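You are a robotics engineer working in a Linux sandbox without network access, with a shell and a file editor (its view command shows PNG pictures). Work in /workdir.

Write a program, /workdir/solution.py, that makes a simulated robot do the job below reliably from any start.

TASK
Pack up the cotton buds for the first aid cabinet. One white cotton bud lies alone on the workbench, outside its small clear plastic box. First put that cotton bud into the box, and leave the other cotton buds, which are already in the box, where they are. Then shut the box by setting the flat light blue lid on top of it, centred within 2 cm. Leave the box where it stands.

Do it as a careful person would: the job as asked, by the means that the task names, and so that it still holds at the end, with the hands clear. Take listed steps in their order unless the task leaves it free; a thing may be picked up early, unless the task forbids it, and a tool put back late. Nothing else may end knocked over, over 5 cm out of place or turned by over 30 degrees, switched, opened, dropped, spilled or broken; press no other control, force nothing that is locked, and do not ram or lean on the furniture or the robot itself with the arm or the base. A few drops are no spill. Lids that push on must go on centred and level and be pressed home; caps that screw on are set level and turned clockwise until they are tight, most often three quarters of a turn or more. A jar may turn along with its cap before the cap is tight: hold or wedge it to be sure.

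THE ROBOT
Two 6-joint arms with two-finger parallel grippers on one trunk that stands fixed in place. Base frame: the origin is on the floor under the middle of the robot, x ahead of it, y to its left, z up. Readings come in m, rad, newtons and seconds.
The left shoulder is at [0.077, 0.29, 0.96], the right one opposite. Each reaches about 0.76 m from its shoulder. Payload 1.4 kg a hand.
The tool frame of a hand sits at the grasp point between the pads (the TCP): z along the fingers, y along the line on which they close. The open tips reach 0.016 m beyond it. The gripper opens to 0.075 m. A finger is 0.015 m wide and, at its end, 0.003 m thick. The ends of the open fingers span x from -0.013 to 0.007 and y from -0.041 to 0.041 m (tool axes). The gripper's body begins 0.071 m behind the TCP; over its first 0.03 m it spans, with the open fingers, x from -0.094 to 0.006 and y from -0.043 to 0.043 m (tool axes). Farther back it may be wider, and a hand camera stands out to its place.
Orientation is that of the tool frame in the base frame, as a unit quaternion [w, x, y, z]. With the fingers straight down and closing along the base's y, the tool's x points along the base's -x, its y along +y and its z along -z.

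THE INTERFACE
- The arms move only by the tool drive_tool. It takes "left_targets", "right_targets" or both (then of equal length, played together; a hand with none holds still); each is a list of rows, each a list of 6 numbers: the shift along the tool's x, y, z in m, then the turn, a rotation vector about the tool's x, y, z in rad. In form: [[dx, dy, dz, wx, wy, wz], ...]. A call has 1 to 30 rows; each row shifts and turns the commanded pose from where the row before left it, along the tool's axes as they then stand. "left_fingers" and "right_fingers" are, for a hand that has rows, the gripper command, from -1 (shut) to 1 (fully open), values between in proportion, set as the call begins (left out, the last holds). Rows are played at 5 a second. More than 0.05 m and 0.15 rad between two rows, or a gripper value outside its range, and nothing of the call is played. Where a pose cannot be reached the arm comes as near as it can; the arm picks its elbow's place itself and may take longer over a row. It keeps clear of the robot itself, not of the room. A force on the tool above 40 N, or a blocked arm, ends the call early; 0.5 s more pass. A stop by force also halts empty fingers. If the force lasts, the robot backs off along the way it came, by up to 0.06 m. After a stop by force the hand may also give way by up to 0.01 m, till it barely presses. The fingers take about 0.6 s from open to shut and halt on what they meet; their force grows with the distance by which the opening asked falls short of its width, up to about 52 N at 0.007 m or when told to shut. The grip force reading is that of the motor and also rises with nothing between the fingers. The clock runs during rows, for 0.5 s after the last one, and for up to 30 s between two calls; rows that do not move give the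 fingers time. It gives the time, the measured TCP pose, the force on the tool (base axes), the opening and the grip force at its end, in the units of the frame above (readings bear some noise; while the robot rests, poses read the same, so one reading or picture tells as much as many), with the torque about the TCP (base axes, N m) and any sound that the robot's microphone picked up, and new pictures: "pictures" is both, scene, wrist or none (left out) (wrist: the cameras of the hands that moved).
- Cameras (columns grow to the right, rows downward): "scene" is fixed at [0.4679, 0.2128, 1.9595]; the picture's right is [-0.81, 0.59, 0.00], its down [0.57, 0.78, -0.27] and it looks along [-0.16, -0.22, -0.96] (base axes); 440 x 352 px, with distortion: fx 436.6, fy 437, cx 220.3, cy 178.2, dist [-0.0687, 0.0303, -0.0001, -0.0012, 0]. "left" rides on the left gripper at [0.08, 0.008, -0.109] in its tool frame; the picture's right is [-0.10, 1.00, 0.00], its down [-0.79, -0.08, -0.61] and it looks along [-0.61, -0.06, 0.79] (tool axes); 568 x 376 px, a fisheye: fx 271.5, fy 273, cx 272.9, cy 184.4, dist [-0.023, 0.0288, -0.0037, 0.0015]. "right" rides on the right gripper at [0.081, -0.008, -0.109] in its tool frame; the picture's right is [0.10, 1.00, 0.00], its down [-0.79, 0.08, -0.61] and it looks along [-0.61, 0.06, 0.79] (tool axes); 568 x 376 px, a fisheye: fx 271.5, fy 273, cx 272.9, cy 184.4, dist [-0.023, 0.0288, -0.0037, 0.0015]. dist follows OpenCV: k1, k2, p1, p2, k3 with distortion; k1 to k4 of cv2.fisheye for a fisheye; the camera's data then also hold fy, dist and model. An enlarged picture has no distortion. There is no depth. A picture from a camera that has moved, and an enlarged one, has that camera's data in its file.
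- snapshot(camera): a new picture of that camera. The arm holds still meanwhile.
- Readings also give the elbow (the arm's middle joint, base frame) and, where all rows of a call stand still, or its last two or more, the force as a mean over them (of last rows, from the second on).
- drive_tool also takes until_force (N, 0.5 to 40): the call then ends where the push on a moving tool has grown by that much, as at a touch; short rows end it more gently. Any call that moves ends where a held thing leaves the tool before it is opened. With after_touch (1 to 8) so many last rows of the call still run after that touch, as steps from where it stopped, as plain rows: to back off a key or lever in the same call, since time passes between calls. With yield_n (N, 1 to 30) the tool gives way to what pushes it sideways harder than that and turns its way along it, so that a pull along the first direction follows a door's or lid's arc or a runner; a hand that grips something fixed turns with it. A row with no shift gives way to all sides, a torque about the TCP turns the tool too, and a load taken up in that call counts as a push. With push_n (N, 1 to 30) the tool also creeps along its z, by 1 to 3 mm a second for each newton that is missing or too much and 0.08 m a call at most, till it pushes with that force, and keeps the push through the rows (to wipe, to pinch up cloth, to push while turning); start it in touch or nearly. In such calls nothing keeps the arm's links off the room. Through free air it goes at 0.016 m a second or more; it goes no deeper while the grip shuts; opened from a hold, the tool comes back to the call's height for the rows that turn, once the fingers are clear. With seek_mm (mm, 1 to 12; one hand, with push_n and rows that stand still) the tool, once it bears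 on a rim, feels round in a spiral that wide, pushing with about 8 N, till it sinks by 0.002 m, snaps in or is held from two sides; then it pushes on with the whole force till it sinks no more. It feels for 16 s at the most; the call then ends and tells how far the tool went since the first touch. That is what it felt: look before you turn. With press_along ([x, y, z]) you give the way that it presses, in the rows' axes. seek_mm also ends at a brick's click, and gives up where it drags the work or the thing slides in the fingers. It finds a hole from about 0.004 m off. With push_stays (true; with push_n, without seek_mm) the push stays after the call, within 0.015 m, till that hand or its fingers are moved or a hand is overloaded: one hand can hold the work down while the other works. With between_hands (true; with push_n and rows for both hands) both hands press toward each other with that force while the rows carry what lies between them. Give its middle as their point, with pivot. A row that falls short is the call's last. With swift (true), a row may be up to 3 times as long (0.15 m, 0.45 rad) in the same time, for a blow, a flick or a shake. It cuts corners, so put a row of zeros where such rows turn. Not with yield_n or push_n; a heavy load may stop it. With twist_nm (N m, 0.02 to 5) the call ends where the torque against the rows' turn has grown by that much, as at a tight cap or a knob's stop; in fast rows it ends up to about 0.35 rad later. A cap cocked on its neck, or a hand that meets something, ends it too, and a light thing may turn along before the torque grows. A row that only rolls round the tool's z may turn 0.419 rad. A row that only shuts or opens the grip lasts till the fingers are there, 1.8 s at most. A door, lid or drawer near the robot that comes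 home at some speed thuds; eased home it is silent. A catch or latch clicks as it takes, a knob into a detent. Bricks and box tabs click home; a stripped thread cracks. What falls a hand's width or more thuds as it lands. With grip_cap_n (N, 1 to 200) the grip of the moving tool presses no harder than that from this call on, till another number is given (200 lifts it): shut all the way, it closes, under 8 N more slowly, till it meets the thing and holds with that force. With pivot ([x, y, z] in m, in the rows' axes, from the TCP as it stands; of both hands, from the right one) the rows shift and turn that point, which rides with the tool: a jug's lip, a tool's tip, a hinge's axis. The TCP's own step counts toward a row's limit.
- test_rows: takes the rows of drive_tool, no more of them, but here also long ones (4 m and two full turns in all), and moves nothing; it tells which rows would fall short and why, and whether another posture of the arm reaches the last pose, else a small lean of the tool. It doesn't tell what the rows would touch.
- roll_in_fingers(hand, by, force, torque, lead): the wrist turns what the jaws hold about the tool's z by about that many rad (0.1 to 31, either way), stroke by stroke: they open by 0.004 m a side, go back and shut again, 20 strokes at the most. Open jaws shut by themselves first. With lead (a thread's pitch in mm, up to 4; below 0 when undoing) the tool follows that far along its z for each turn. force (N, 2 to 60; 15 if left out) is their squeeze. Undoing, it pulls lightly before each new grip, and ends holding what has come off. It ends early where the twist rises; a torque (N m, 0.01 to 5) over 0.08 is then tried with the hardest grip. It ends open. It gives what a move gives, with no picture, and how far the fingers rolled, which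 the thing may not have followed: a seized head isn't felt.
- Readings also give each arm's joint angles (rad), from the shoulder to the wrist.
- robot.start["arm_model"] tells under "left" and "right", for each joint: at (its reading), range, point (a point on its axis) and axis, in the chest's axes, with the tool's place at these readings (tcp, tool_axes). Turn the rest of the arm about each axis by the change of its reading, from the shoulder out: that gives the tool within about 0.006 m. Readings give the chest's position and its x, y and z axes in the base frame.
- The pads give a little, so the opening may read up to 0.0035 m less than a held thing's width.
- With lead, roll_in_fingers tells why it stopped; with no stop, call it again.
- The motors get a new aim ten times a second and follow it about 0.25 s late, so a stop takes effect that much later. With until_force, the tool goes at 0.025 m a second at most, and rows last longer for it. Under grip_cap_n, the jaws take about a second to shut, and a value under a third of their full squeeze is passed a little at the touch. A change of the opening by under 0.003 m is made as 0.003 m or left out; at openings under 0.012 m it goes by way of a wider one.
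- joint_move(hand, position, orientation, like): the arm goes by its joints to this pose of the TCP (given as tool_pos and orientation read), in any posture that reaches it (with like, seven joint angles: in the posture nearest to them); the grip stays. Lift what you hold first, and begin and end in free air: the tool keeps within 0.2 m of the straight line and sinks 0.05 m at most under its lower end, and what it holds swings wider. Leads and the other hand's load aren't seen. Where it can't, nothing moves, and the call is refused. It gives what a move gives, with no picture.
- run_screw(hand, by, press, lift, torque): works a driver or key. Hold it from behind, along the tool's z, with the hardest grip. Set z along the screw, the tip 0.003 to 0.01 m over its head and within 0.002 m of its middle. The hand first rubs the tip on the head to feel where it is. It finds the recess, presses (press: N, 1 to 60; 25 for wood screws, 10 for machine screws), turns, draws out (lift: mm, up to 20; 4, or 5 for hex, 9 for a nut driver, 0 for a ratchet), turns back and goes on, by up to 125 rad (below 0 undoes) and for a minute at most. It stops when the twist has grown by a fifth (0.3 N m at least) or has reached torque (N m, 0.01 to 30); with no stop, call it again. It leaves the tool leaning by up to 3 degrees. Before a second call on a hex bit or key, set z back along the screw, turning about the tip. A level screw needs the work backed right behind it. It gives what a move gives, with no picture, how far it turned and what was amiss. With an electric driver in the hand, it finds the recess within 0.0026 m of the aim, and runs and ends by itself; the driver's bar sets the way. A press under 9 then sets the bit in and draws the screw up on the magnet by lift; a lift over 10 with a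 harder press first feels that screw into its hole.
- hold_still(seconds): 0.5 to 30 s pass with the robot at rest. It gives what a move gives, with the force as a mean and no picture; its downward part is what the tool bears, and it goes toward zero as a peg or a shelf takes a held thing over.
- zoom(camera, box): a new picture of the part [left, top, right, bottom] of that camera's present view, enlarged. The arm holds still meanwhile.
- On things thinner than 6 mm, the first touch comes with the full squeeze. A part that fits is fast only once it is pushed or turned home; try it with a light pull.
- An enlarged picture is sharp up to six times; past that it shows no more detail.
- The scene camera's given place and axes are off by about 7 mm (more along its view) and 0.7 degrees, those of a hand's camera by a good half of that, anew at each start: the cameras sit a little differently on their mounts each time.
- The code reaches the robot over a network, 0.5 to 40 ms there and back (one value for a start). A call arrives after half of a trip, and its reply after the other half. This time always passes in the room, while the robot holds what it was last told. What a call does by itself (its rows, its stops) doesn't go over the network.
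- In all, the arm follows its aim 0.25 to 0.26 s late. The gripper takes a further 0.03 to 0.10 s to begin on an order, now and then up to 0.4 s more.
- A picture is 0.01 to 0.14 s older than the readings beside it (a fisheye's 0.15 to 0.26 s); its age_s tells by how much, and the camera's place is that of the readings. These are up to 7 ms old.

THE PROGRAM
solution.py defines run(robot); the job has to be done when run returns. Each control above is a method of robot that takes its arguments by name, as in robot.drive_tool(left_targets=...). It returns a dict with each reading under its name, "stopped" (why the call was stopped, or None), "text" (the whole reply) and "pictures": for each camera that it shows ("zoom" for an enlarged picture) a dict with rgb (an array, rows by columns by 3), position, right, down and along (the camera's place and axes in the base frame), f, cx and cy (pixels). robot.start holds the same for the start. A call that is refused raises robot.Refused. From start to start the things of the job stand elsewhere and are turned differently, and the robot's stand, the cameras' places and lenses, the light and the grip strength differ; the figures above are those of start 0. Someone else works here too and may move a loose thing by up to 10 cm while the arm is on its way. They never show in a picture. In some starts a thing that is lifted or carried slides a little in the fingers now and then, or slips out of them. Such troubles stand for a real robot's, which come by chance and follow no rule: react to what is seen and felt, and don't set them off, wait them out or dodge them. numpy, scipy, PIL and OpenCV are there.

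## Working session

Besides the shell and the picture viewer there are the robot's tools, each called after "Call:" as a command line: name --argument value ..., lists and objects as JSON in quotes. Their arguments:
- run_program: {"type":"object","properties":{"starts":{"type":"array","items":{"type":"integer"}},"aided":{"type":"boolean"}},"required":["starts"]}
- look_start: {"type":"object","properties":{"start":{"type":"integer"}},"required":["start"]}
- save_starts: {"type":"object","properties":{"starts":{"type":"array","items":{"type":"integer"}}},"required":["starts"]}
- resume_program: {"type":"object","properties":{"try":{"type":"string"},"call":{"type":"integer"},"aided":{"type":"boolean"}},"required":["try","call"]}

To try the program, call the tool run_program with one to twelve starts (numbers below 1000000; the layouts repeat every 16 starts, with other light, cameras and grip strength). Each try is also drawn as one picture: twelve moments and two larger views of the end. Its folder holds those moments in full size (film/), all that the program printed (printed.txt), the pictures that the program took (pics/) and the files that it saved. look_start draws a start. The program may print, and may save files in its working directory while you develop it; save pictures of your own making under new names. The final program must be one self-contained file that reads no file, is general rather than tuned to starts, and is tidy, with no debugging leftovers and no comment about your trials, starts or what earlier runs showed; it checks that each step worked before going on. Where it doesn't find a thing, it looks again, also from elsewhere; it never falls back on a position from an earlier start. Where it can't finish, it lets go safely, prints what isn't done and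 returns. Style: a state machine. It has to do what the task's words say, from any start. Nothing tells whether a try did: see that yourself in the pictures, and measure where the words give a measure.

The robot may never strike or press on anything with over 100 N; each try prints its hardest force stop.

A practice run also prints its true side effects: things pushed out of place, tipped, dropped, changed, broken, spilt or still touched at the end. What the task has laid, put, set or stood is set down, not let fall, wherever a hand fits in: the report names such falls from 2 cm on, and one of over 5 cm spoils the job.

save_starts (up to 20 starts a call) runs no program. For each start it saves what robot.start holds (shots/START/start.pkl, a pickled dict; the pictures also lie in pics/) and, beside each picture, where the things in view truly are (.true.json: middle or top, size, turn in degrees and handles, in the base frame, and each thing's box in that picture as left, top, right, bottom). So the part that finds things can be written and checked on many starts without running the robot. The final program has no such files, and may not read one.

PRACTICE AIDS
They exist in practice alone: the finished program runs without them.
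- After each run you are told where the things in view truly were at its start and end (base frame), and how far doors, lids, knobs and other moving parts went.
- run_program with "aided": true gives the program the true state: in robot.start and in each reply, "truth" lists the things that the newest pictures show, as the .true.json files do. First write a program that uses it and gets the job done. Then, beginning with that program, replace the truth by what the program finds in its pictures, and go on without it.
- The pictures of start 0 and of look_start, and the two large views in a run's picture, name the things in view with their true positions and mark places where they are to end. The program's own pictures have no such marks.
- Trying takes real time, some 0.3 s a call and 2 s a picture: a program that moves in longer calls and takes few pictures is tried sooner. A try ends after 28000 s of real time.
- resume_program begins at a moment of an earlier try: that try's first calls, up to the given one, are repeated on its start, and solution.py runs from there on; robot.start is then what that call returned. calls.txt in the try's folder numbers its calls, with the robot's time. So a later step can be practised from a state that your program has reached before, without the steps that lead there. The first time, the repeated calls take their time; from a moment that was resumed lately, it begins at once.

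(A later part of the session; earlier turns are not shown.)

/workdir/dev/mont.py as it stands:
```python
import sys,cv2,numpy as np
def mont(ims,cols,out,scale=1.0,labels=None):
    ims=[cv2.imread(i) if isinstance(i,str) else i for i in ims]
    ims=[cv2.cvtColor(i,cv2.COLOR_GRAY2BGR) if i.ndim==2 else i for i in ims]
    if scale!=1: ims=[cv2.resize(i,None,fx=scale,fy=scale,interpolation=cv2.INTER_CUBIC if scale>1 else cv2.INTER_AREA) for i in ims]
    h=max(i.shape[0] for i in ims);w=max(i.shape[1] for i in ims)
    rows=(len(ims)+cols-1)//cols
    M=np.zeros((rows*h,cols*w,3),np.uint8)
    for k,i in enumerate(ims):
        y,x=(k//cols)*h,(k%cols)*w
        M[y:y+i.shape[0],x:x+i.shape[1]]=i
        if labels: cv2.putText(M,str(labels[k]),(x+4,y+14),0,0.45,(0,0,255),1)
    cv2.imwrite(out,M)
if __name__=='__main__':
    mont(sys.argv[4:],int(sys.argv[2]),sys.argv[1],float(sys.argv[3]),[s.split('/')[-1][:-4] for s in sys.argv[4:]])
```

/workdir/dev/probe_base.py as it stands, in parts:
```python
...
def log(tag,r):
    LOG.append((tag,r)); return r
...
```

Call:
run_program --starts '[12,8,7,4,13,27]' --aided true

```text
start 12: the program ran to its end; ended at 40 s after 27 calls; force stops 0; side effects: none; picture: runs/003_start12/film.png
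truly, at the start (base frame, m): cotton bud middle [0.42, 0.15, 0.782], turned -60.0 degrees; cotton bud box middle [0.43, -0.07, 0.791], turned -90.0 degrees; cotton bud box lid middle [0.541, 0.116, 0.784], turned 0.0 degrees; wax applicator middle [0.49, 0.22, 0.807], turned -90.0 degrees; cotton bud middle [0.409, -0.07, 0.784], turned -90.0 degrees; cotton bud middle [0.415, -0.072, 0.784], turned -90.0 degrees; cotton bud middle [0.421, -0.068, 0.784], turned -90.0 degrees; cotton bud middle [0.433, -0.071, 0.784], turned -90.0 degrees; cotton bud middle [0.439, -0.068, 0.784], turned -90.0 degrees; cotton bud middle [0.445, -0.072, 0.784], turned -90.0 degrees; cotton bud middle [0.451, -0.069, 0.784], turned -90.0 degrees; bandage roll middle [0.53, -0.01, 0.805]; wax tin middle [0.52, 0.35, 0.797], turned -90.0 degrees; bandage roll middle [0.54, -0.085, 0.805]; box of gauze pads middle [0.65, 0.16, 0.832], turned -96.0 degrees; lid middle [0.65, -0.03, 0.87], turned -90.0 degrees
truly, at the end (base frame, m): cotton bud middle [0.42, 0.15, 0.782], turned -60.0 degrees; cotton bud box middle [0.43, -0.07, 0.791], turned -90.0 degrees; cotton bud box lid middle [0.541, 0.116, 0.784], turned 0.0 degrees; cotton bud middle [0.433, -0.071, 0.784], turned -90.0 degrees; cotton bud middle [0.439, -0.068, 0.784], turned -90.0 degrees; cotton bud middle [0.421, -0.068, 0.784], turned -90.0 degrees; cotton bud middle [0.445, -0.072, 0.784], turned -90.0 degrees; cotton bud middle [0.451, -0.069, 0.784], turned -90.0 degrees; cotton bud middle [0.415, -0.072, 0.784], turned -90.0 degrees; cotton bud middle [0.409, -0.07, 0.784], turned -90.0 degrees; bandage roll middle [0.54, -0.085, 0.805]; bandage roll middle [0.53, -0.01, 0.805]; lid middle [0.65, -0.03, 0.87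], turned -90.0 degrees; pill bottle middle [0.65, -0.03, 0.828], turned -90.0 degrees; antiseptic tube middle [0.67, 0.06, 0.836], turned -90.0 degrees; wax applicator middle [0.49, 0.22, 0.807], turned -90.0 degrees
 -1.4  0.3] rot err deg [ 0.5804 -0.1057  0.2896] F [-4.5, 0.5, -0.8] w 0.0267 q [0.353, 0.307, 0.0, 1.794, 0.696, 1.307, -0.644] None
Lbud t 14.0 cmd [0.42  0.15  0.825] err mm [ 6.4 -2.3  6. ] rot err deg [-0.1051 -0.6713  0.1031] F [-1.0, -0.6, 0.8] w 0.0267 q [0.346, 0.429, 0.0, 1.927, 0.433, 1.297, -0.653] None
budup t 15.5 cmd [0.42 0.15 0.9 ] err mm [ -5.5   1.8 -11.2] rot err deg [ 0.3107  1.3418 -0.2216] F [0.2, -0.9, -2.5] w 0.0267 q [0.344, 0.321, 0.0, 1.82, 0.684, 1.292, -0.658] None
Lbox t 18.2 cmd [ 0.43 -0.07  0.89] err mm [ 5.2  1.  14. ] rot err deg [-0.7446 -1.4027  0.7113] F [-6.4, 4.5, -1.5] w 0.0267 q [0.714, 0.806, 0.0, 1.025, 0.92, 1.194, -0.775] None
Lbox t 19.8 cmd [ 0.43  -0.07   0.845] err mm [ 0.6 -0.3  1.4] rot err deg [-0.3326  0.0936 -0.2767] F [-3.1, 2.5, 0.3] w 0.0267 q [0.719, 0.857, 0.0, 1.162, 0.759, 1.18, -0.782] None
boxup t 21.1 cmd [ 0.43 -0.07  0.89] err mm [ -1.9   0.1 -11.9] rot err deg [ 0.7685  1.038  -0.1943] F [-1.4, 1.4, -2.1] w 0.0267 q [0.723, 0.852, 0.0, 1.037, 0.913, 1.183, -0.78] None
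Llid t 25.0 cmd [0.541 0.116 0.88 ] err mm [-0.1 -5.   8.2] rot err deg [-0.5413 -1.079  -0.997 ] F [-4.6, 1.6, -1.0] w 0.0747 q [0.415, 0.644, 0.0, 1.398, 0.539, 1.782, 0.339] None
Llid t 26.4 cmd [0.541 0.116 0.86 ] err mm [-0.4  0.9  2.3] rot err deg [-0.0325 -0.1023  0.1098] F [0.3, -1.5, 1.7] w 0.0747 q [0.405, 0.679, 0.0, 1.44, 0.482, 1.787, 0.347] None
lidup t 27.5 cmd [0.541 0.116 0.88 ] err mm [ -3.1   1.9 -11.3] rot err deg [0.4396 0.9518 0.1302] F [-1.9, 0.7, -1.2] w 0.0747 q [0.405, 0.677, 0.0, 1.408, 0.538, 1.787, 0.347] None
via t 29.8 cmd [0.36 0.15 0.95] err mm [ 5.6 -2.3  2.3] rot err deg [-0.3411 -0.4881  1.1548] F [2.8, -1.6, 0.9] w 0.0747 q [0.459, 0.106, 0.0, 1.824, 0.852, 1.555, -0.042] None
parkL t 33.1 cmd [0.25 0.47 1.02] err mm [-1.1 -1.8  1.1] rot err deg [ 0.     -0.3438 -0.4584] F [-2.3, -2.4, -1.9] w 0.0747 q [-0.625, 0.063, 0.0, 1.595, 1.478, 1.567, -0.635] None
via t 36.0 cmd [ 0.36 -0.2   0.95] err mm [ 1.2 -3.8  2.9] rot err deg [-0.1327  0.2253  0.0036] F [-1.0, -0.6, -0.7] w 0.075 q [0.291, 0.033, 0.0, 1.894, 0.895, 1.436, -0.386] None
Rbox t 38.8 cmd [ 0.43 -0.07  0.89] err mm [2.  0.6 3.9] rot err deg [ 0.2332 -0.7766 -0.5435] F [-4.8, -2.6, -0.2] w 0.075 q [0.464, 0.506, 0.0, 1.545, 0.819, 1.112, -1.037] None
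Rbox t 40.3 cmd [ 0.43  -0.07   0.845] err mm [2.9 0.9 2.1] rot err deg [-0.0797 -0.3188  0.2502] F [0.7, 0.8, 2.0] w 0.075 q [0.464, 0.579, 0.0, 1.625, 0.684, 1.11, -1.054] None

start 8: the program ran to its end; ended at 39 s after 25 calls; force stops 0; side effects: none; picture: runs/003_start8/film.png
truly, at the start (base frame, m): cotton bud middle [0.42, 0.1, 0.782], turned -60.0 degrees; cotton bud box middle [0.43, -0.12, 0.791], turned -90.0 degrees; cotton bud box lid middle [0.535, 0.054, 0.784], turned 0.0 degrees; cotton bud middle [0.409, -0.12, 0.784], turned -90.0 degrees; cotton bud middle [0.415, -0.122, 0.784], turned -90.0 degrees; cotton bud middle [0.421, -0.118, 0.784], turned -90.0 degrees; cotton bud middle [0.433, -0.121, 0.784], turned -90.0 degrees; cotton bud middle [0.439, -0.118, 0.784], turned -90.0 degrees; cotton bud middle [0.445, -0.122, 0.784], turned -90.0 degrees; cotton bud middle [0.451, -0.119, 0.784], turned -90.0 degrees; bandage roll middle [0.54, -0.135, 0.805]; bandage roll middle [0.53, -0.06, 0.805]; spare shelf middle [0.43, 0.63, 0.789], turned -89.0 degrees; wax tin middle [0.52, 0.3, 0.797], turned -90.0 degrees; lid middle [0.65, -0.08, 0.87], turned -90.0 degrees; pill bottle middle [0.65, -0.08, 0.828], turned -90.0 degrees
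truly, at the end (base frame, m): cotton bud middle [0.42, 0.1, 0.782], turned -60.0 degrees; cotton bud box middle [0.43, -0.12, 0.791], turned -90.0 degrees; cotton bud box lid middle [0.535, 0.054, 0.784], turned 0.0 degrees; cotton bud middle [0.433, -0.121, 0.784], turned -90.0 degrees; cotton bud middle [0.439, -0.118, 0.784], turned -90.0 degrees; cotton bud middle [0.445, -0.122, 0.784], turned -90.0 degrees; cotton bud middle [0.421, -0.118, 0.784], turned -90.0 degrees; cotton bud middle [0.415, -0.122, 0.784], turned -90.0 degrees; cotton bud middle [0.451, -0.119, 0.784], turned -90.0 degrees; cotton bud middle [0.409, -0.12, 0.784], turned -90.0 degrees; bandage roll middle [0.54, -0.135, 0.805]; bandage roll middle [0.53, -0.06, 0.805]; pill bottle middle [0.65, -0.08, 0.828], turned -90.0 degrees; lid middle [0.65, -0.08, 0.87], turned -90.0 degrees; antiseptic tube middle [0.67, 0.01, 0.836], turned -90.0 degrees; wax applicator middle [0.49, 0.17, 0.807], turned -90.0 degrees
-2.4  1.3  1.5] rot err deg [ 0.1167 -0.0391  0.7491] F [-4.2, 1.8, -1.0] w 0.0267 q [0.468, 0.36, 0.0, 1.721, 0.686, 1.344, -0.524] None
Lbud t 11.9 cmd [0.42  0.1   0.825] err mm [ 6.5 -2.9  5.2] rot err deg [-0.0551 -0.8582 -0.0158] F [-1.0, 0.1, 2.0] w 0.0267 q [0.469, 0.489, 0.0, 1.841, 0.426, 1.344, -0.536] None
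budup t 13.4 cmd [0.42 0.1  0.9 ] err mm [ -4.9   2.1 -14. ] rot err deg [ 0.4169  1.2525 -0.3531] F [-0.3, -0.5, -2.6] w 0.0267 q [0.466, 0.387, 0.0, 1.744, 0.663, 1.333, -0.541] None
Lbox t 16.1 cmd [ 0.43 -0.12  0.89] err mm [ 3.8 -0.4 14.4] rot err deg [-1.1003 -1.0178  0.2727] F [-5.7, 5.4, -1.2] w 0.0267 q [0.787, 1.031, 0.0, 0.613, 1.08, 1.211, -0.707] None
Lbox t 17.6 cmd [ 0.43  -0.12   0.845] err mm [-1.3  0.7 -5. ] rot err deg [ 0.6696  0.5843 -0.3243] F [3.3, -2.9, 0.0] w 0.0267 q [0.794, 1.054, 0.0, 0.815, 0.901, 1.213, -0.712] None
boxup t 19.0 cmd [ 0.43 -0.12  0.89] err mm [ 0.3 -0.9  1. ] rot err deg [-0.432  -0.4754 -0.2083] F [-4.4, 5.2, -1.4] w 0.0267 q [0.792, 1.033, 0.0, 0.658, 1.051, 1.213, -0.71] None
Llid t 22.9 cmd [0.535 0.054 0.88 ] err mm [-3.4 -2.9  3.6] rot err deg [-0.1221  0.0076 -0.3946] F [-4.0, 2.4, -0.1] w 0.0751 q [0.536, 0.754, 0.0, 1.218, 0.654, 1.847, 0.456] None
Llid t 24.3 cmd [0.535 0.054 0.86 ] err mm [2.3 0.6 2.7] rot err deg [-0.2849 -0.2448  0.1547] F [-1.0, -0.8, 1.7] w 0.0751 q [0.525, 0.785, 0.0, 1.251, 0.59, 1.847, 0.456] None
lidup t 25.4 cmd [0.535 0.054 0.88 ] err mm [ -1.4   2.  -10.5] rot err deg [0.5494 0.9518 0.1628] F [-2.0, 1.3, -1.0] w 0.0751 q [0.525, 0.784, 0.0, 1.22, 0.646, 1.848, 0.456] None
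via t 27.9 cmd [0.36 0.15 0.95] err mm [ 3.5 -3.   0.8] rot err deg [ 0.2677 -0.5757  0.2962] F [1.4, -2.0, 0.5] w 0.0751 q [0.469, 0.103, 0.0, 1.831, 0.852, 1.564, -0.049] None
parkL t 31.3 cmd [0.25 0.47 1.02] err mm [-4.2 -0.8 -1.1] rot err deg [-0.1146 -0.1146 -0.3438] F [-3.2, -2.7, -1.3] w 0.0751 q [-0.635, 0.059, 0.0, 1.609, 1.473, 1.569, -0.641] None
via t 34.4 cmd [ 0.36 -0.2   0.95] err mm [ 0.2 -0.1  4.9] rot err deg [ 0.2325 -0.002  -0.1914] F [-1.5, -0.8, 0.0] w 0.0751 q [0.3, 0.026, 0.0, 1.894, 0.894, 1.433, -0.372] None
Rbox t 37.1 cmd [ 0.43 -0.12  0.89] err mm [4.3 1.4 0.7] rot err deg [ 0.2544 -0.9547 -0.5075] F [-4.6, -2.0, -0.6] w 0.0751 q [0.351, 0.456, 0.0, 1.63, 0.838, 1.086, -1.161] None
Rbox t 38.6 cmd [ 0.43  -0.12   0.845] err mm [1.7 0.8 2.7] rot err deg [-0.1789  0.0936  0.2767] F [0.1, -0.3, 1.4] w 0.0751 q [0.351, 0.522, 0.0, 1.709, 0.721, 1.082, -1.176] None

start 7: the program ran to its end; ended at 40 s after 27 calls; force stops 0; side effects: none; picture: runs/003_start7/film.png
truly, at the start (base frame, m): cotton bud middle [0.37, 0.1, 0.782], turned -60.0 degrees; cotton bud box middle [0.38, -0.12, 0.791], turned -90.0 degrees; cotton bud box lid middle [0.453, -0.001, 0.784], turned 0.0 degrees; cotton bud middle [0.359, -0.12, 0.784], turned -90.0 degrees; cotton bud middle [0.365, -0.122, 0.784], turned -90.0 degrees; cotton bud middle [0.371, -0.118, 0.784], turned -90.0 degrees; cotton bud middle [0.383, -0.121, 0.784], turned -90.0 degrees; cotton bud middle [0.389, -0.118, 0.784], turned -90.0 degrees; cotton bud middle [0.395, -0.122, 0.784], turned -90.0 degrees; cotton bud middle [0.401, -0.119, 0.784], turned -90.0 degrees; wax applicator middle [0.44, 0.17, 0.807], turned -90.0 degrees; bandage roll middle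 [0.49, -0.135, 0.805]; bandage roll middle [0.48, -0.06, 0.805]; wax tin middle [0.47, 0.3, 0.797], turned -90.0 degrees; box of gauze pads middle [0.6, 0.11, 0.832], turned -96.0 degrees; lid middle [0.6, -0.08, 0.87], turned -90.0 degrees
truly, at the end (base frame, m): cotton bud middle [0.37, 0.1, 0.782], turned -60.0 degrees; cotton bud box middle [0.38, -0.12, 0.791], turned -90.0 degrees; cotton bud box lid middle [0.453, -0.001, 0.784], turned 0.0 degrees; cotton bud middle [0.383, -0.121, 0.784], turned -90.0 degrees; cotton bud middle [0.389, -0.118, 0.784], turned -90.0 degrees; cotton bud middle [0.371, -0.118, 0.784], turned -90.0 degrees; cotton bud middle [0.395, -0.122, 0.784], turned -90.0 degrees; cotton bud middle [0.365, -0.122, 0.784], turned -90.0 degrees; cotton bud middle [0.401, -0.119, 0.784], turned -90.0 degrees; cotton bud middle [0.359, -0.12, 0.784], turned -90.0 degrees; bandage roll middle [0.49, -0.135, 0.805]; bandage roll middle [0.48, -0.06, 0.805]; lid middle [0.6, -0.08, 0.87], turned -90.0 degrees; pill bottle middle [0.6, -0.08, 0.828], turned -90.0 degrees; antiseptic tube middle [0.62, 0.01, 0.836], turned -90.0 degrees; wax applicator middle [0.44, 0.17, 0.807], turned -90.0 degrees
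6] rot err deg [-0.0135 -0.5381  0.6118] F [-0.5, 0.0, 1.0] w 0.0262 q [0.531, 0.211, 0.0, 1.909, 0.625, 1.37, -0.466] None
Lbud t 13.7 cmd [0.37  0.1   0.825] err mm [ 0.9 -0.2  1.1] rot err deg [ 0.0341 -0.2064  0.0879] F [0.8, 1.0, 2.6] w 0.0262 q [0.534, 0.34, 0.0, 2.084, 0.33, 1.365, -0.471] None
budup t 15.3 cmd [0.37 0.1  0.9 ] err mm [ -3.6   2.2 -10.3] rot err deg [ 0.6544  1.042  -0.0673] F [-0.4, 0.9, -2.6] w 0.0262 q [0.532, 0.225, 0.0, 1.944, 0.607, 1.361, -0.475] None
Lbox t 18.0 cmd [ 0.38 -0.12  0.89] err mm [ 0.4 -1.7 12.5] rot err deg [-0.9224 -0.8819  0.1524] F [-5.3, 6.2, -1.4] w 0.0262 q [0.866, 0.789, 0.0, 1.065, 0.852, 1.243, -0.632] None
Lbox t 19.5 cmd [ 0.38  -0.12   0.845] err mm [ 0.  -0.8  3. ] rot err deg [ 0.1581 -0.0839 -0.3132] F [-1.9, 1.0, 1.5] w 0.0262 q [0.866, 0.846, 0.0, 1.178, 0.707, 1.241, -0.641] None
boxup t 20.9 cmd [ 0.38 -0.12  0.89] err mm [ -1.7   2.6 -17.8] rot err deg [ 1.2593  0.8609 -0.2307] F [1.7, -1.2, -0.3] w 0.0262 q [0.864, 0.84, 0.0, 1.086, 0.833, 1.241, -0.642] None
Llid t 24.8 cmd [ 0.453 -0.001  0.88 ] err mm [-0.3 -3.7  9.7] rot err deg [-1.2854 -0.4643 -0.5002] F [-2.3, 3.2, -1.2] w 0.0749 q [0.728, 0.618, 0.0, 1.419, 0.634, 1.927, 0.641] None
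Llid t 26.1 cmd [ 0.453 -0.001  0.86 ] err mm [ 1.6 -1.   5.5] rot err deg [-0.3172 -0.1023  0.2644] F [-0.8, 1.8, 0.9] w 0.0749 q [0.724, 0.656, 0.0, 1.452, 0.576, 1.939, 0.642] None
lidup t 27.2 cmd [ 0.453 -0.001  0.88 ] err mm [ -2.4   3.  -14.5] rot err deg [0.6919 0.9518 0.0854] F [-0.2, 0.3, -2.1] w 0.0749 q [0.724, 0.654, 0.0, 1.447, 0.609, 1.939, 0.641] None
via t 29.5 cmd [0.36 0.15 0.95] err mm [ 3.8 -2.4  5.8] rot err deg [-0.2905 -0.9143  0.2107] F [2.6, -2.6, 0.8] w 0.0749 q [0.464, 0.093, 0.0, 1.826, 0.859, 1.555, -0.052] None
parkL t 32.8 cmd [0.25 0.47 1.02] err mm [-1.7  0.6  1.3] rot err deg [ 0.     -0.2292  0.1146] F [-2.4, -2.9, -2.8] w 0.0749 q [-0.635, 0.07, 0.0, 1.588, 1.482, 1.569, -0.632] None
via t 36.0 cmd [ 0.36 -0.2   0.95] err mm [-0.1 -1.4  5.5] rot err deg [ 0.518  -0.3007  0.2208] F [-2.2, -0.8, 0.4] w 0.0749 q [0.295, 0.021, 0.0, 1.897, 0.892, 1.429, -0.38] None
Rbox t 38.7 cmd [ 0.38 -0.12  0.89] err mm [-0.4 -0.4 -0.6] rot err deg [-0.4345  0.0895 -0.6468] F [-3.8, -1.6, -0.3] w 0.0749 q [0.401, 0.281, 0.0, 1.876, 0.761, 1.1, -1.105] None
Rbox t 40.2 cmd [ 0.38  -0.12   0.845] err mm [4.  2.9 4.6] rot err deg [ 0.2544 -0.7255 -0.1105] F [0.8, 0.0, 1.7] w 0.0749 q [0.403, 0.351, 0.0, 1.958, 0.595, 1.094, -1.114] None

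start 4: the program ran to its end; ended at 38 s after 25 calls; force stops 0; side effects: none; picture: runs/003_start4/film.png
truly, at the start (base frame, m): cotton bud middle [0.42, 0.15, 0.782], turned -60.0 degrees; cotton bud box middle [0.43, -0.07, 0.791], turned -90.0 degrees; cotton bud box lid middle [0.515, 0.057, 0.784], turned 0.0 degrees; cotton bud middle [0.409, -0.07, 0.784], turned -90.0 degrees; cotton bud middle [0.415, -0.072, 0.784], turned -90.0 degrees; cotton bud middle [0.421, -0.068, 0.784], turned -90.0 degrees; cotton bud middle [0.433, -0.071, 0.784], turned -90.0 degrees; cotton bud middle [0.439, -0.068, 0.784], turned -90.0 degrees; cotton bud middle [0.445, -0.072, 0.784], turned -90.0 degrees; cotton bud middle [0.451, -0.069, 0.784], turned -90.0 degrees; bandage roll middle [0.54, -0.085, 0.805]; bandage roll middle [0.53, -0.01, 0.805]; spare shelf middle [0.43, 0.68, 0.789], turned -89.0 degrees; wax tin middle [0.52, 0.35, 0.797], turned -90.0 degrees; lid middle [0.65, -0.03, 0.87], turned -90.0 degrees; pill bottle middle [0.65, -0.03, 0.828], turned -90.0 degrees
truly, at the end (base frame, m): cotton bud middle [0.42, 0.15, 0.782], turned -60.0 degrees; cotton bud box middle [0.43, -0.07, 0.791], turned -90.0 degrees; cotton bud box lid middle [0.515, 0.057, 0.784], turned 0.0 degrees; cotton bud middle [0.433, -0.071, 0.784], turned -90.0 degrees; cotton bud middle [0.439, -0.068, 0.784], turned -90.0 degrees; cotton bud middle [0.445, -0.072, 0.784], turned -90.0 degrees; cotton bud middle [0.421, -0.068, 0.784], turned -90.0 degrees; cotton bud middle [0.451, -0.069, 0.784], turned -90.0 degrees; cotton bud middle [0.415, -0.072, 0.784], turned -90.0 degrees; cotton bud middle [0.409, -0.07, 0.784], turned -90.0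 degrees; bandage roll middle [0.54, -0.085, 0.805]; bandage roll middle [0.53, -0.01, 0.805]; pill bottle middle [0.65, -0.03, 0.828], turned -90.0 degrees; lid middle [0.65, -0.03, 0.87], turned -90.0 degrees; antiseptic tube middle [0.67, 0.06, 0.836], turned -90.0 degrees; wax applicator middle [0.49, 0.22, 0.807], turned -90.0 degrees
rr mm [ 2.  -0.9  3.2] rot err deg [ 0.079  -0.2038  0.4562] F [-3.8, 0.7, 0.2] w 0.0257 q [0.347, 0.309, 0.0, 1.782, 0.705, 1.3, -0.646] None
Lbud t 11.7 cmd [0.42  0.15  0.825] err mm [ 6.6 -1.6  5.9] rot err deg [-0.2444 -1.1363  0.1183] F [0.3, -0.3, 1.4] w 0.0257 q [0.344, 0.422, 0.0, 1.939, 0.419, 1.297, -0.654] None
budup t 13.2 cmd [0.42 0.15 0.9 ] err mm [ -1.4   1.4 -13.4] rot err deg [ 0.7197  1.1056 -0.2325] F [-0.8, 0.3, -2.8] w 0.0257 q [0.344, 0.337, 0.0, 1.806, 0.681, 1.297, -0.661] None
Lbox t 15.9 cmd [ 0.43 -0.07  0.89] err mm [ 1.8  3.7 11.7] rot err deg [-0.7447 -0.8607  0.2306] F [-6.2, 4.9, -1.1] w 0.0257 q [0.712, 0.792, 0.0, 1.059, 0.908, 1.183, -0.782] None
Lbox t 17.4 cmd [ 0.43  -0.07   0.845] err mm [-1.3 -0.2  3.2] rot err deg [-0.1761 -0.0629 -0.2349] F [-0.6, 0.8, 0.8] w 0.0257 q [0.723, 0.848, 0.0, 1.166, 0.761, 1.183, -0.78] None
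boxup t 18.7 cmd [ 0.43 -0.07  0.89] err mm [ 0.3 -1.  -9.8] rot err deg [ 0.4139  0.527  -0.2251] F [-1.7, 1.9, -1.4] w 0.0257 q [0.721, 0.848, 0.0, 1.035, 0.906, 1.183, -0.782] None
Llid t 22.6 cmd [0.515 0.057 0.88 ] err mm [-1.6 -3.9  8.2] rot err deg [-0.8141 -0.6071 -0.4803] F [-3.6, 0.8, 0.0] w 0.0749 q [0.55, 0.667, 0.0, 1.354, 0.599, 1.85, 0.471] None
Llid t 24.0 cmd [0.515 0.057 0.86 ] err mm [-1.3 -1.3  0.4] rot err deg [ 0.2523  0.4796 -0.0448] F [-0.3, -0.1, 1.2] w 0.0749 q [0.548, 0.712, 0.0, 1.384, 0.548, 1.859, 0.473] None
lidup t 25.1 cmd [0.515 0.057 0.88 ] err mm [ -2.5   0.9 -16.4] rot err deg [0.769  0.8416 0.2278] F [-0.7, 0.1, -2.1] w 0.0749 q [0.546, 0.71, 0.0, 1.368, 0.578, 1.861, 0.473] None
via t 27.4 cmd [0.36 0.15 0.95] err mm [2.3 0.6 7.4] rot err deg [-0.3389 -1.0182  0.3249] F [2.1, -2.0, -0.2] w 0.0749 q [0.457, 0.08, 0.0, 1.833, 0.862, 1.552, -0.058] None
parkL t 30.7 cmd [0.25 0.47 1.02] err mm [0.6 4.2 2.5] rot err deg [-0.1146 -0.1146  0.2292] F [-1.1, -1.3, -0.9] w 0.0749 q [-0.639, 0.087, 0.0, 1.564, 1.489, 1.569, -0.635] None
via t 33.6 cmd [ 0.36 -0.2   0.95] err mm [ 1.4 -4.1  3.7] rot err deg [ 0.3385  0.0366 -0.1727] F [-2.9, -1.5, -2.3] w 0.0749 q [0.286, 0.03, 0.0, 1.895, 0.894, 1.429, -0.384] None
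Rbox t 36.3 cmd [ 0.43 -0.07  0.89] err mm [0.9 3.  5. ] rot err deg [ 0.155  -0.584  -0.3242] F [-4.6, -2.4, -0.1] w 0.0749 q [0.469, 0.51, 0.0, 1.534, 0.827, 1.112, -1.035] None
Rbox t 37.9 cmd [ 0.43  -0.07   0.845] err mm [1.8 1.8 4.6] rot err deg [-0.0015 -0.1258  0.4696] F [1.2, 0.7, 1.1] w 0.0749 q [0.464, 0.574, 0.0, 1.62, 0.696, 1.107, -1.056] None

start 13: the program ran to its end; ended at 41 s after 25 calls; force stops 0; side effects: none; picture: runs/003_start13/film.png
truly, at the start (base frame, m): cotton bud middle [0.42, 0.1, 0.782], turned -60.0 degrees; cotton bud box middle [0.43, -0.12, 0.791], turned -90.0 degrees; cotton bud box lid middle [0.523, 0.099, 0.784], turned 0.0 degrees; cotton bud middle [0.409, -0.12, 0.784], turned -90.0 degrees; cotton bud middle [0.415, -0.122, 0.784], turned -90.0 degrees; cotton bud middle [0.421, -0.118, 0.784], turned -90.0 degrees; cotton bud middle [0.433, -0.121, 0.784], turned -90.0 degrees; cotton bud middle [0.439, -0.118, 0.784], turned -90.0 degrees; cotton bud middle [0.445, -0.122, 0.784], turned -90.0 degrees; cotton bud middle [0.451, -0.119, 0.784], turned -90.0 degrees; wax applicator middle [0.49, 0.17, 0.807], turned -90.0 degrees; bandage roll middle [0.53, -0.06, 0.805]; bandage roll middle [0.54, -0.135, 0.805]; wax tin middle [0.52, 0.3, 0.797], turned -90.0 degrees; lid middle [0.65, -0.08, 0.87], turned -90.0 degrees; pill bottle middle [0.65, -0.08, 0.828], turned -90.0 degrees
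truly, at the end (base frame, m): cotton bud middle [0.42, 0.1, 0.782], turned -60.0 degrees; cotton bud box middle [0.43, -0.12, 0.791], turned -90.0 degrees; cotton bud box lid middle [0.523, 0.099, 0.784], turned 0.0 degrees; cotton bud middle [0.421, -0.118, 0.784], turned -90.0 degrees; cotton bud middle [0.433, -0.121, 0.784], turned -90.0 degrees; cotton bud middle [0.415, -0.122, 0.784], turned -90.0 degrees; cotton bud middle [0.439, -0.118, 0.784], turned -90.0 degrees; cotton bud middle [0.409, -0.12, 0.784], turned -90.0 degrees; cotton bud middle [0.445, -0.122, 0.784], turned -90.0 degrees; cotton bud middle [0.451, -0.119, 0.784], turned -90.0 degrees; bandage roll middle [0.54, -0.135, 0.805]; bandage roll middle [0.53, -0.06, 0.805]; lid middle [0.65, -0.08, 0.87], turned -90.0 degrees; pill bottle middle [0.65, -0.08, 0.828], turned -90.0 degrees; antiseptic tube middle [0.67, 0.01, 0.836], turned -90.0 degrees; wax applicator middle [0.49, 0.17, 0.807], turned -90.0 degrees
 err mm [0.4 1.6 1.4] rot err deg [ 0.5256 -0.2752  0.7381] F [-4.2, 1.8, -1.0] w 0.0264 q [0.468, 0.37, 0.0, 1.707, 0.691, 1.349, -0.527] None
Lbud t 14.2 cmd [0.42  0.1   0.825] err mm [ 4.4 -3.8  3.7] rot err deg [-0.6331 -0.8398 -0.4039] F [-0.6, -0.6, 1.7] w 0.0264 q [0.468, 0.485, 0.0, 1.857, 0.41, 1.332, -0.539] None
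budup t 15.7 cmd [0.42 0.1  0.9 ] err mm [ -2.7   0.7 -10.1] rot err deg [ 0.6788  1.2585 -0.2664] F [-1.1, 1.5, -2.1] w 0.0264 q [0.468, 0.394, 0.0, 1.716, 0.686, 1.337, -0.538] None
Lbox t 18.4 cmd [ 0.43 -0.12  0.89] err mm [ 3.8 -0.2  9.9] rot err deg [-0.6666 -0.8552  0.5647] F [-7.0, 6.4, -2.9] w 0.0264 q [0.789, 1.038, 0.0, 0.616, 1.075, 1.216, -0.7] None
Lbox t 19.9 cmd [ 0.43  -0.12   0.845] err mm [-2.1  1.6 -8.7] rot err deg [ 0.8469  0.647  -0.0895] F [1.8, -0.2, -0.6] w 0.0264 q [0.794, 1.052, 0.0, 0.834, 0.887, 1.215, -0.709] None
boxup t 21.3 cmd [ 0.43 -0.12  0.89] err mm [ 1.7 -2.6  8.4] rot err deg [-0.7447 -0.83   -0.2808] F [-4.8, 4.0, -1.3] w 0.0264 q [0.794, 1.044, 0.0, 0.609, 1.08, 1.213, -0.71] None
Llid t 25.2 cmd [0.523 0.099 0.88 ] err mm [-4.  -1.1 -8.5] rot err deg [ 0.525   0.9518 -0.5617] F [0.3, -0.9, -1.3] w 0.0744 q [0.463, 0.641, 0.0, 1.457, 0.534, 1.81, 0.386] None
Llid t 26.6 cmd [0.523 0.099 0.86 ] err mm [ 2.  -1.7  8.8] rot err deg [-0.4396 -0.6071 -0.1302] F [1.0, -1.1, 1.9] w 0.0744 q [0.457, 0.642, 0.0, 1.478, 0.482, 1.812, 0.391] None
lidup t 27.7 cmd [0.523 0.099 0.88 ] err mm [-2.9  0.8 -8.8] rot err deg [ 0.3622  0.9518 -0.0122] F [-2.1, 0.9, -1.8] w 0.0744 q [0.457, 0.641, 0.0, 1.457, 0.532, 1.812, 0.389] None
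via t 30.0 cmd [0.36 0.15 0.95] err mm [6.5 0.9 1.6] rot err deg [-0.2187 -0.7749  0.7189] F [3.0, -1.9, 0.9] w 0.0744 q [0.452, 0.099, 0.0, 1.834, 0.845, 1.553, -0.056] None
parkL t 33.3 cmd [0.25 0.47 1.02] err mm [-3.1 -2.   0.9] rot err deg [ 0.     -0.2292 -0.3438] F [-3.1, -2.4, -1.5] w 0.0744 q [-0.63, 0.058, 0.0, 1.602, 1.478, 1.569, -0.635] None
via t 36.5 cmd [ 0.36 -0.2   0.95] err mm [-1.6 -1.   2.3] rot err deg [0.0488 0.2702 0.2917] F [-1.7, 0.0, -0.5] w 0.0749 q [0.298, 0.028, 0.0, 1.902, 0.894, 1.433, -0.38] None
Rbox t 39.2 cmd [ 0.43 -0.12  0.89] err mm [1.7 0.8 1.8] rot err deg [ 0.1761 -0.8346 -0.6432] F [-4.6, -0.7, -0.3] w 0.0749 q [0.351, 0.447, 0.0, 1.637, 0.841, 1.086, -1.157] None
Rbox t 40.7 cmd [ 0.43  -0.12   0.845] err mm [1.8 2.3 5.4] rot err deg [ 0.2544 -0.3704 -0.1832] F [0.1, -1.1, 2.2] w 0.0749 q [0.353, 0.51, 0.0, 1.716, 0.709, 1.08, -1.164] None

start 27: the program ran to its end; ended at 40 s after 30 calls; force stops 0; side effects: none; picture: runs/003_start27/film.png
truly, at the start (base frame, m): cotton bud middle [0.42, 0.1, 0.782], turned -60.0 degrees; cotton bud box middle [0.43, -0.12, 0.791], turned -90.0 degrees; cotton bud box lid middle [0.56, -0.001, 0.784], turned 0.0 degrees; cotton bud middle [0.409, -0.12, 0.784], turned -90.0 degrees; cotton bud middle [0.415, -0.122, 0.784], turned -90.0 degrees; cotton bud middle [0.421, -0.118, 0.784], turned -90.0 degrees; cotton bud middle [0.433, -0.121, 0.784], turned -90.0 degrees; cotton bud middle [0.439, -0.118, 0.784], turned -90.0 degrees; cotton bud middle [0.445, -0.122, 0.784], turned -90.0 degrees; cotton bud middle [0.451, -0.119, 0.784], turned -90.0 degrees; wax applicator middle [0.49, 0.17, 0.807], turned -90.0 degrees; bandage roll middle [0.54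, -0.135, 0.805]; bandage roll middle [0.53, -0.06, 0.805]; wax tin middle [0.52, 0.3, 0.797], turned -90.0 degrees; box of gauze pads middle [0.65, 0.11, 0.832], turned -96.0 degrees; lid middle [0.65, -0.08, 0.87], turned -90.0 degrees
truly, at the end (base frame, m): cotton bud middle [0.42, 0.1, 0.782], turned -60.0 degrees; cotton bud box middle [0.43, -0.12, 0.791], turned -90.0 degrees; cotton bud box lid middle [0.56, -0.001, 0.784], turned 0.0 degrees; cotton bud middle [0.433, -0.121, 0.784], turned -90.0 degrees; cotton bud middle [0.439, -0.118, 0.784], turned -90.0 degrees; cotton bud middle [0.421, -0.118, 0.784], turned -90.0 degrees; cotton bud middle [0.445, -0.122, 0.784], turned -90.0 degrees; cotton bud middle [0.415, -0.122, 0.784], turned -90.0 degrees; cotton bud middle [0.451, -0.119, 0.784], turned -90.0 degrees; cotton bud middle [0.409, -0.12, 0.784], turned -90.0 degrees; bandage roll middle [0.54, -0.135, 0.805]; bandage roll middle [0.53, -0.06, 0.805]; lid middle [0.65, -0.08, 0.87], turned -90.0 degrees; pill bottle middle [0.65, -0.08, 0.828], turned -90.0 degrees; antiseptic tube middle [0.67, 0.01, 0.836], turned -90.0 degrees; wax applicator middle [0.49, 0.17, 0.807], turned -90.0 degrees
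  0.7] rot err deg [ 0.6785 -0.2343  0.7473] F [-4.9, 2.0, -0.6] w 0.0265 q [0.466, 0.375, 0.0, 1.703, 0.691, 1.353, -0.529] None
Lbud t 13.7 cmd [0.42  0.1   0.825] err mm [ 4.2 -1.8  4.5] rot err deg [-0.3516 -0.9737 -0.1867] F [-0.1, 0.0, 1.0] w 0.0265 q [0.466, 0.48, 0.0, 1.859, 0.414, 1.337, -0.541] None
budup t 15.2 cmd [0.42 0.1  0.9 ] err mm [ -1.5   1.  -12.1] rot err deg [ 0.3049  1.0583 -0.3282] F [0.2, -0.4, -2.4] w 0.0265 q [0.464, 0.396, 0.0, 1.721, 0.674, 1.33, -0.541] None
Lbox t 17.9 cmd [ 0.43 -0.12  0.89] err mm [ 2.9 -0.4 12.1] rot err deg [-0.5884 -0.861   0.2307] F [-3.9, 3.7, -0.7] w 0.0265 q [0.791, 1.04, 0.0, 0.602, 1.089, 1.216, -0.703] None
Lbox t 19.4 cmd [ 0.43  -0.12   0.845] err mm [ -2.2   3.7 -12.6] rot err deg [0.9253 0.6946 0.401 ] F [7.2, -6.7, -0.8] w 0.0265 q [0.791, 1.042, 0.0, 0.867, 0.86, 1.216, -0.703] None
boxup t 20.8 cmd [ 0.43 -0.12  0.89] err mm [ 1.4 -0.9 10.9] rot err deg [-0.8443 -0.7312 -0.2236] F [-0.3, 1.3, -0.3] w 0.0265 q [0.791, 1.037, 0.0, 0.616, 1.082, 1.21, -0.712] None
Llid t 24.7 cmd [ 0.56  -0.001  0.88 ] err mm [-1.8 -6.6  2.8] rot err deg [-0.4315  0.1174 -0.9645] F [-7.2, 5.6, -1.2] w 0.0746 q [0.602, 1.086, 0.0, 0.613, 0.946, 1.869, 0.51] None
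Llid t 26.0 cmd [ 0.56  -0.001  0.86 ] err mm [-1.8  1.7 -7. ] rot err deg [0.6591 1.2036 0.1952] F [0.6, -0.3, 0.5] w 0.0746 q [0.592, 1.089, 0.0, 0.716, 0.866, 1.878, 0.517] None
lidup t 27.1 cmd [ 0.56  -0.001  0.88 ] err mm [ -0.4   1.  -10.4] rot err deg [0.1098 0.3696 0.0325] F [4.2, -3.3, -1.2] w 0.0746 q [0.592, 1.075, 0.0, 0.682, 0.897, 1.878, 0.515] None
via t 29.8 cmd [0.36 0.15 0.95] err mm [ 4.2 -0.8  6.2] rot err deg [-0.1693 -1.1807  0.4776] F [2.9, -2.4, 1.1] w 0.0746 q [0.461, 0.087, 0.0, 1.829, 0.857, 1.559, -0.052] None
parkL t 33.1 cmd [0.25 0.47 1.02] err mm [-3.  -0.8  1.3] rot err deg [ 0.     -0.4584 -0.1146] F [-2.0, -2.5, -2.0] w 0.0746 q [-0.635, 0.059, 0.0, 1.599, 1.478, 1.567, -0.635] None
via t 36.0 cmd [ 0.36 -0.2   0.95] err mm [-2.8  0.5  5.2] rot err deg [ 0.2683 -0.3913  0.3953] F [-0.5, -0.9, 0.2] w 0.075 q [0.305, 0.012, 0.0, 1.909, 0.888, 1.435, -0.377] None
Rbox t 38.8 cmd [ 0.43 -0.12  0.89] err mm [ 0.7 -2.2 -0.7] rot err deg [-0.0797 -0.1509 -0.3761] F [-2.3, -1.3, -0.3] w 0.075 q [0.346, 0.457, 0.0, 1.632, 0.857, 1.086, -1.171] None
Rbox t 40.3 cmd [ 0.43  -0.12   0.845] err mm [3.  1.4 4.1] rot err deg [-0.0015 -0.355   0.0726] F [0.5, 0.2, 1.4] w 0.075 q [0.351, 0.517, 0.0, 1.709, 0.714, 1.086, -1.171] None
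```

```bash
cd /workdir; cat > dev/t3.py <<'EOF'
import sys;sys.path.insert(0,'dev')
from probe_base import *
from mont import mont
ims=[];lab=[]
for s,names in ((12,['Lbud','Lbox','Llid','Rbox']),(8,['Lbud','Lbox','Llid','Rbox']),(27,['Lbud','Lbox','Llid','Rbox'])):
    D=dict(pickle.load(open(f'runs/003_start{s}/log.pkl','rb')))
    for n in names:
        ims.append(list(D[n]['pictures'].values())[0]['rgb'][...,::-1]);lab.append(f'{s}{n}')
mont(ims,4,'v1.png',0.85,lab)
ims=[];lab=[]
for s in (12,8,7,4,13,27):
    D=dict(pickle.load(open(f'runs/003_start{s}/log.pkl','rb')))
    for n in ('zbox','zwbox'):
        i=list(D[n]['pictures'].values())[0]['rgb'][...,::-1]
        ims.append(cv2.resize(i,(440,440)) if n=='zwbox' else i);lab.append(f'{s}{n}')
mont(ims,4,'v2.png',1,lab)
EOF
python3 dev/t3.py
```

```text
(no output)
```

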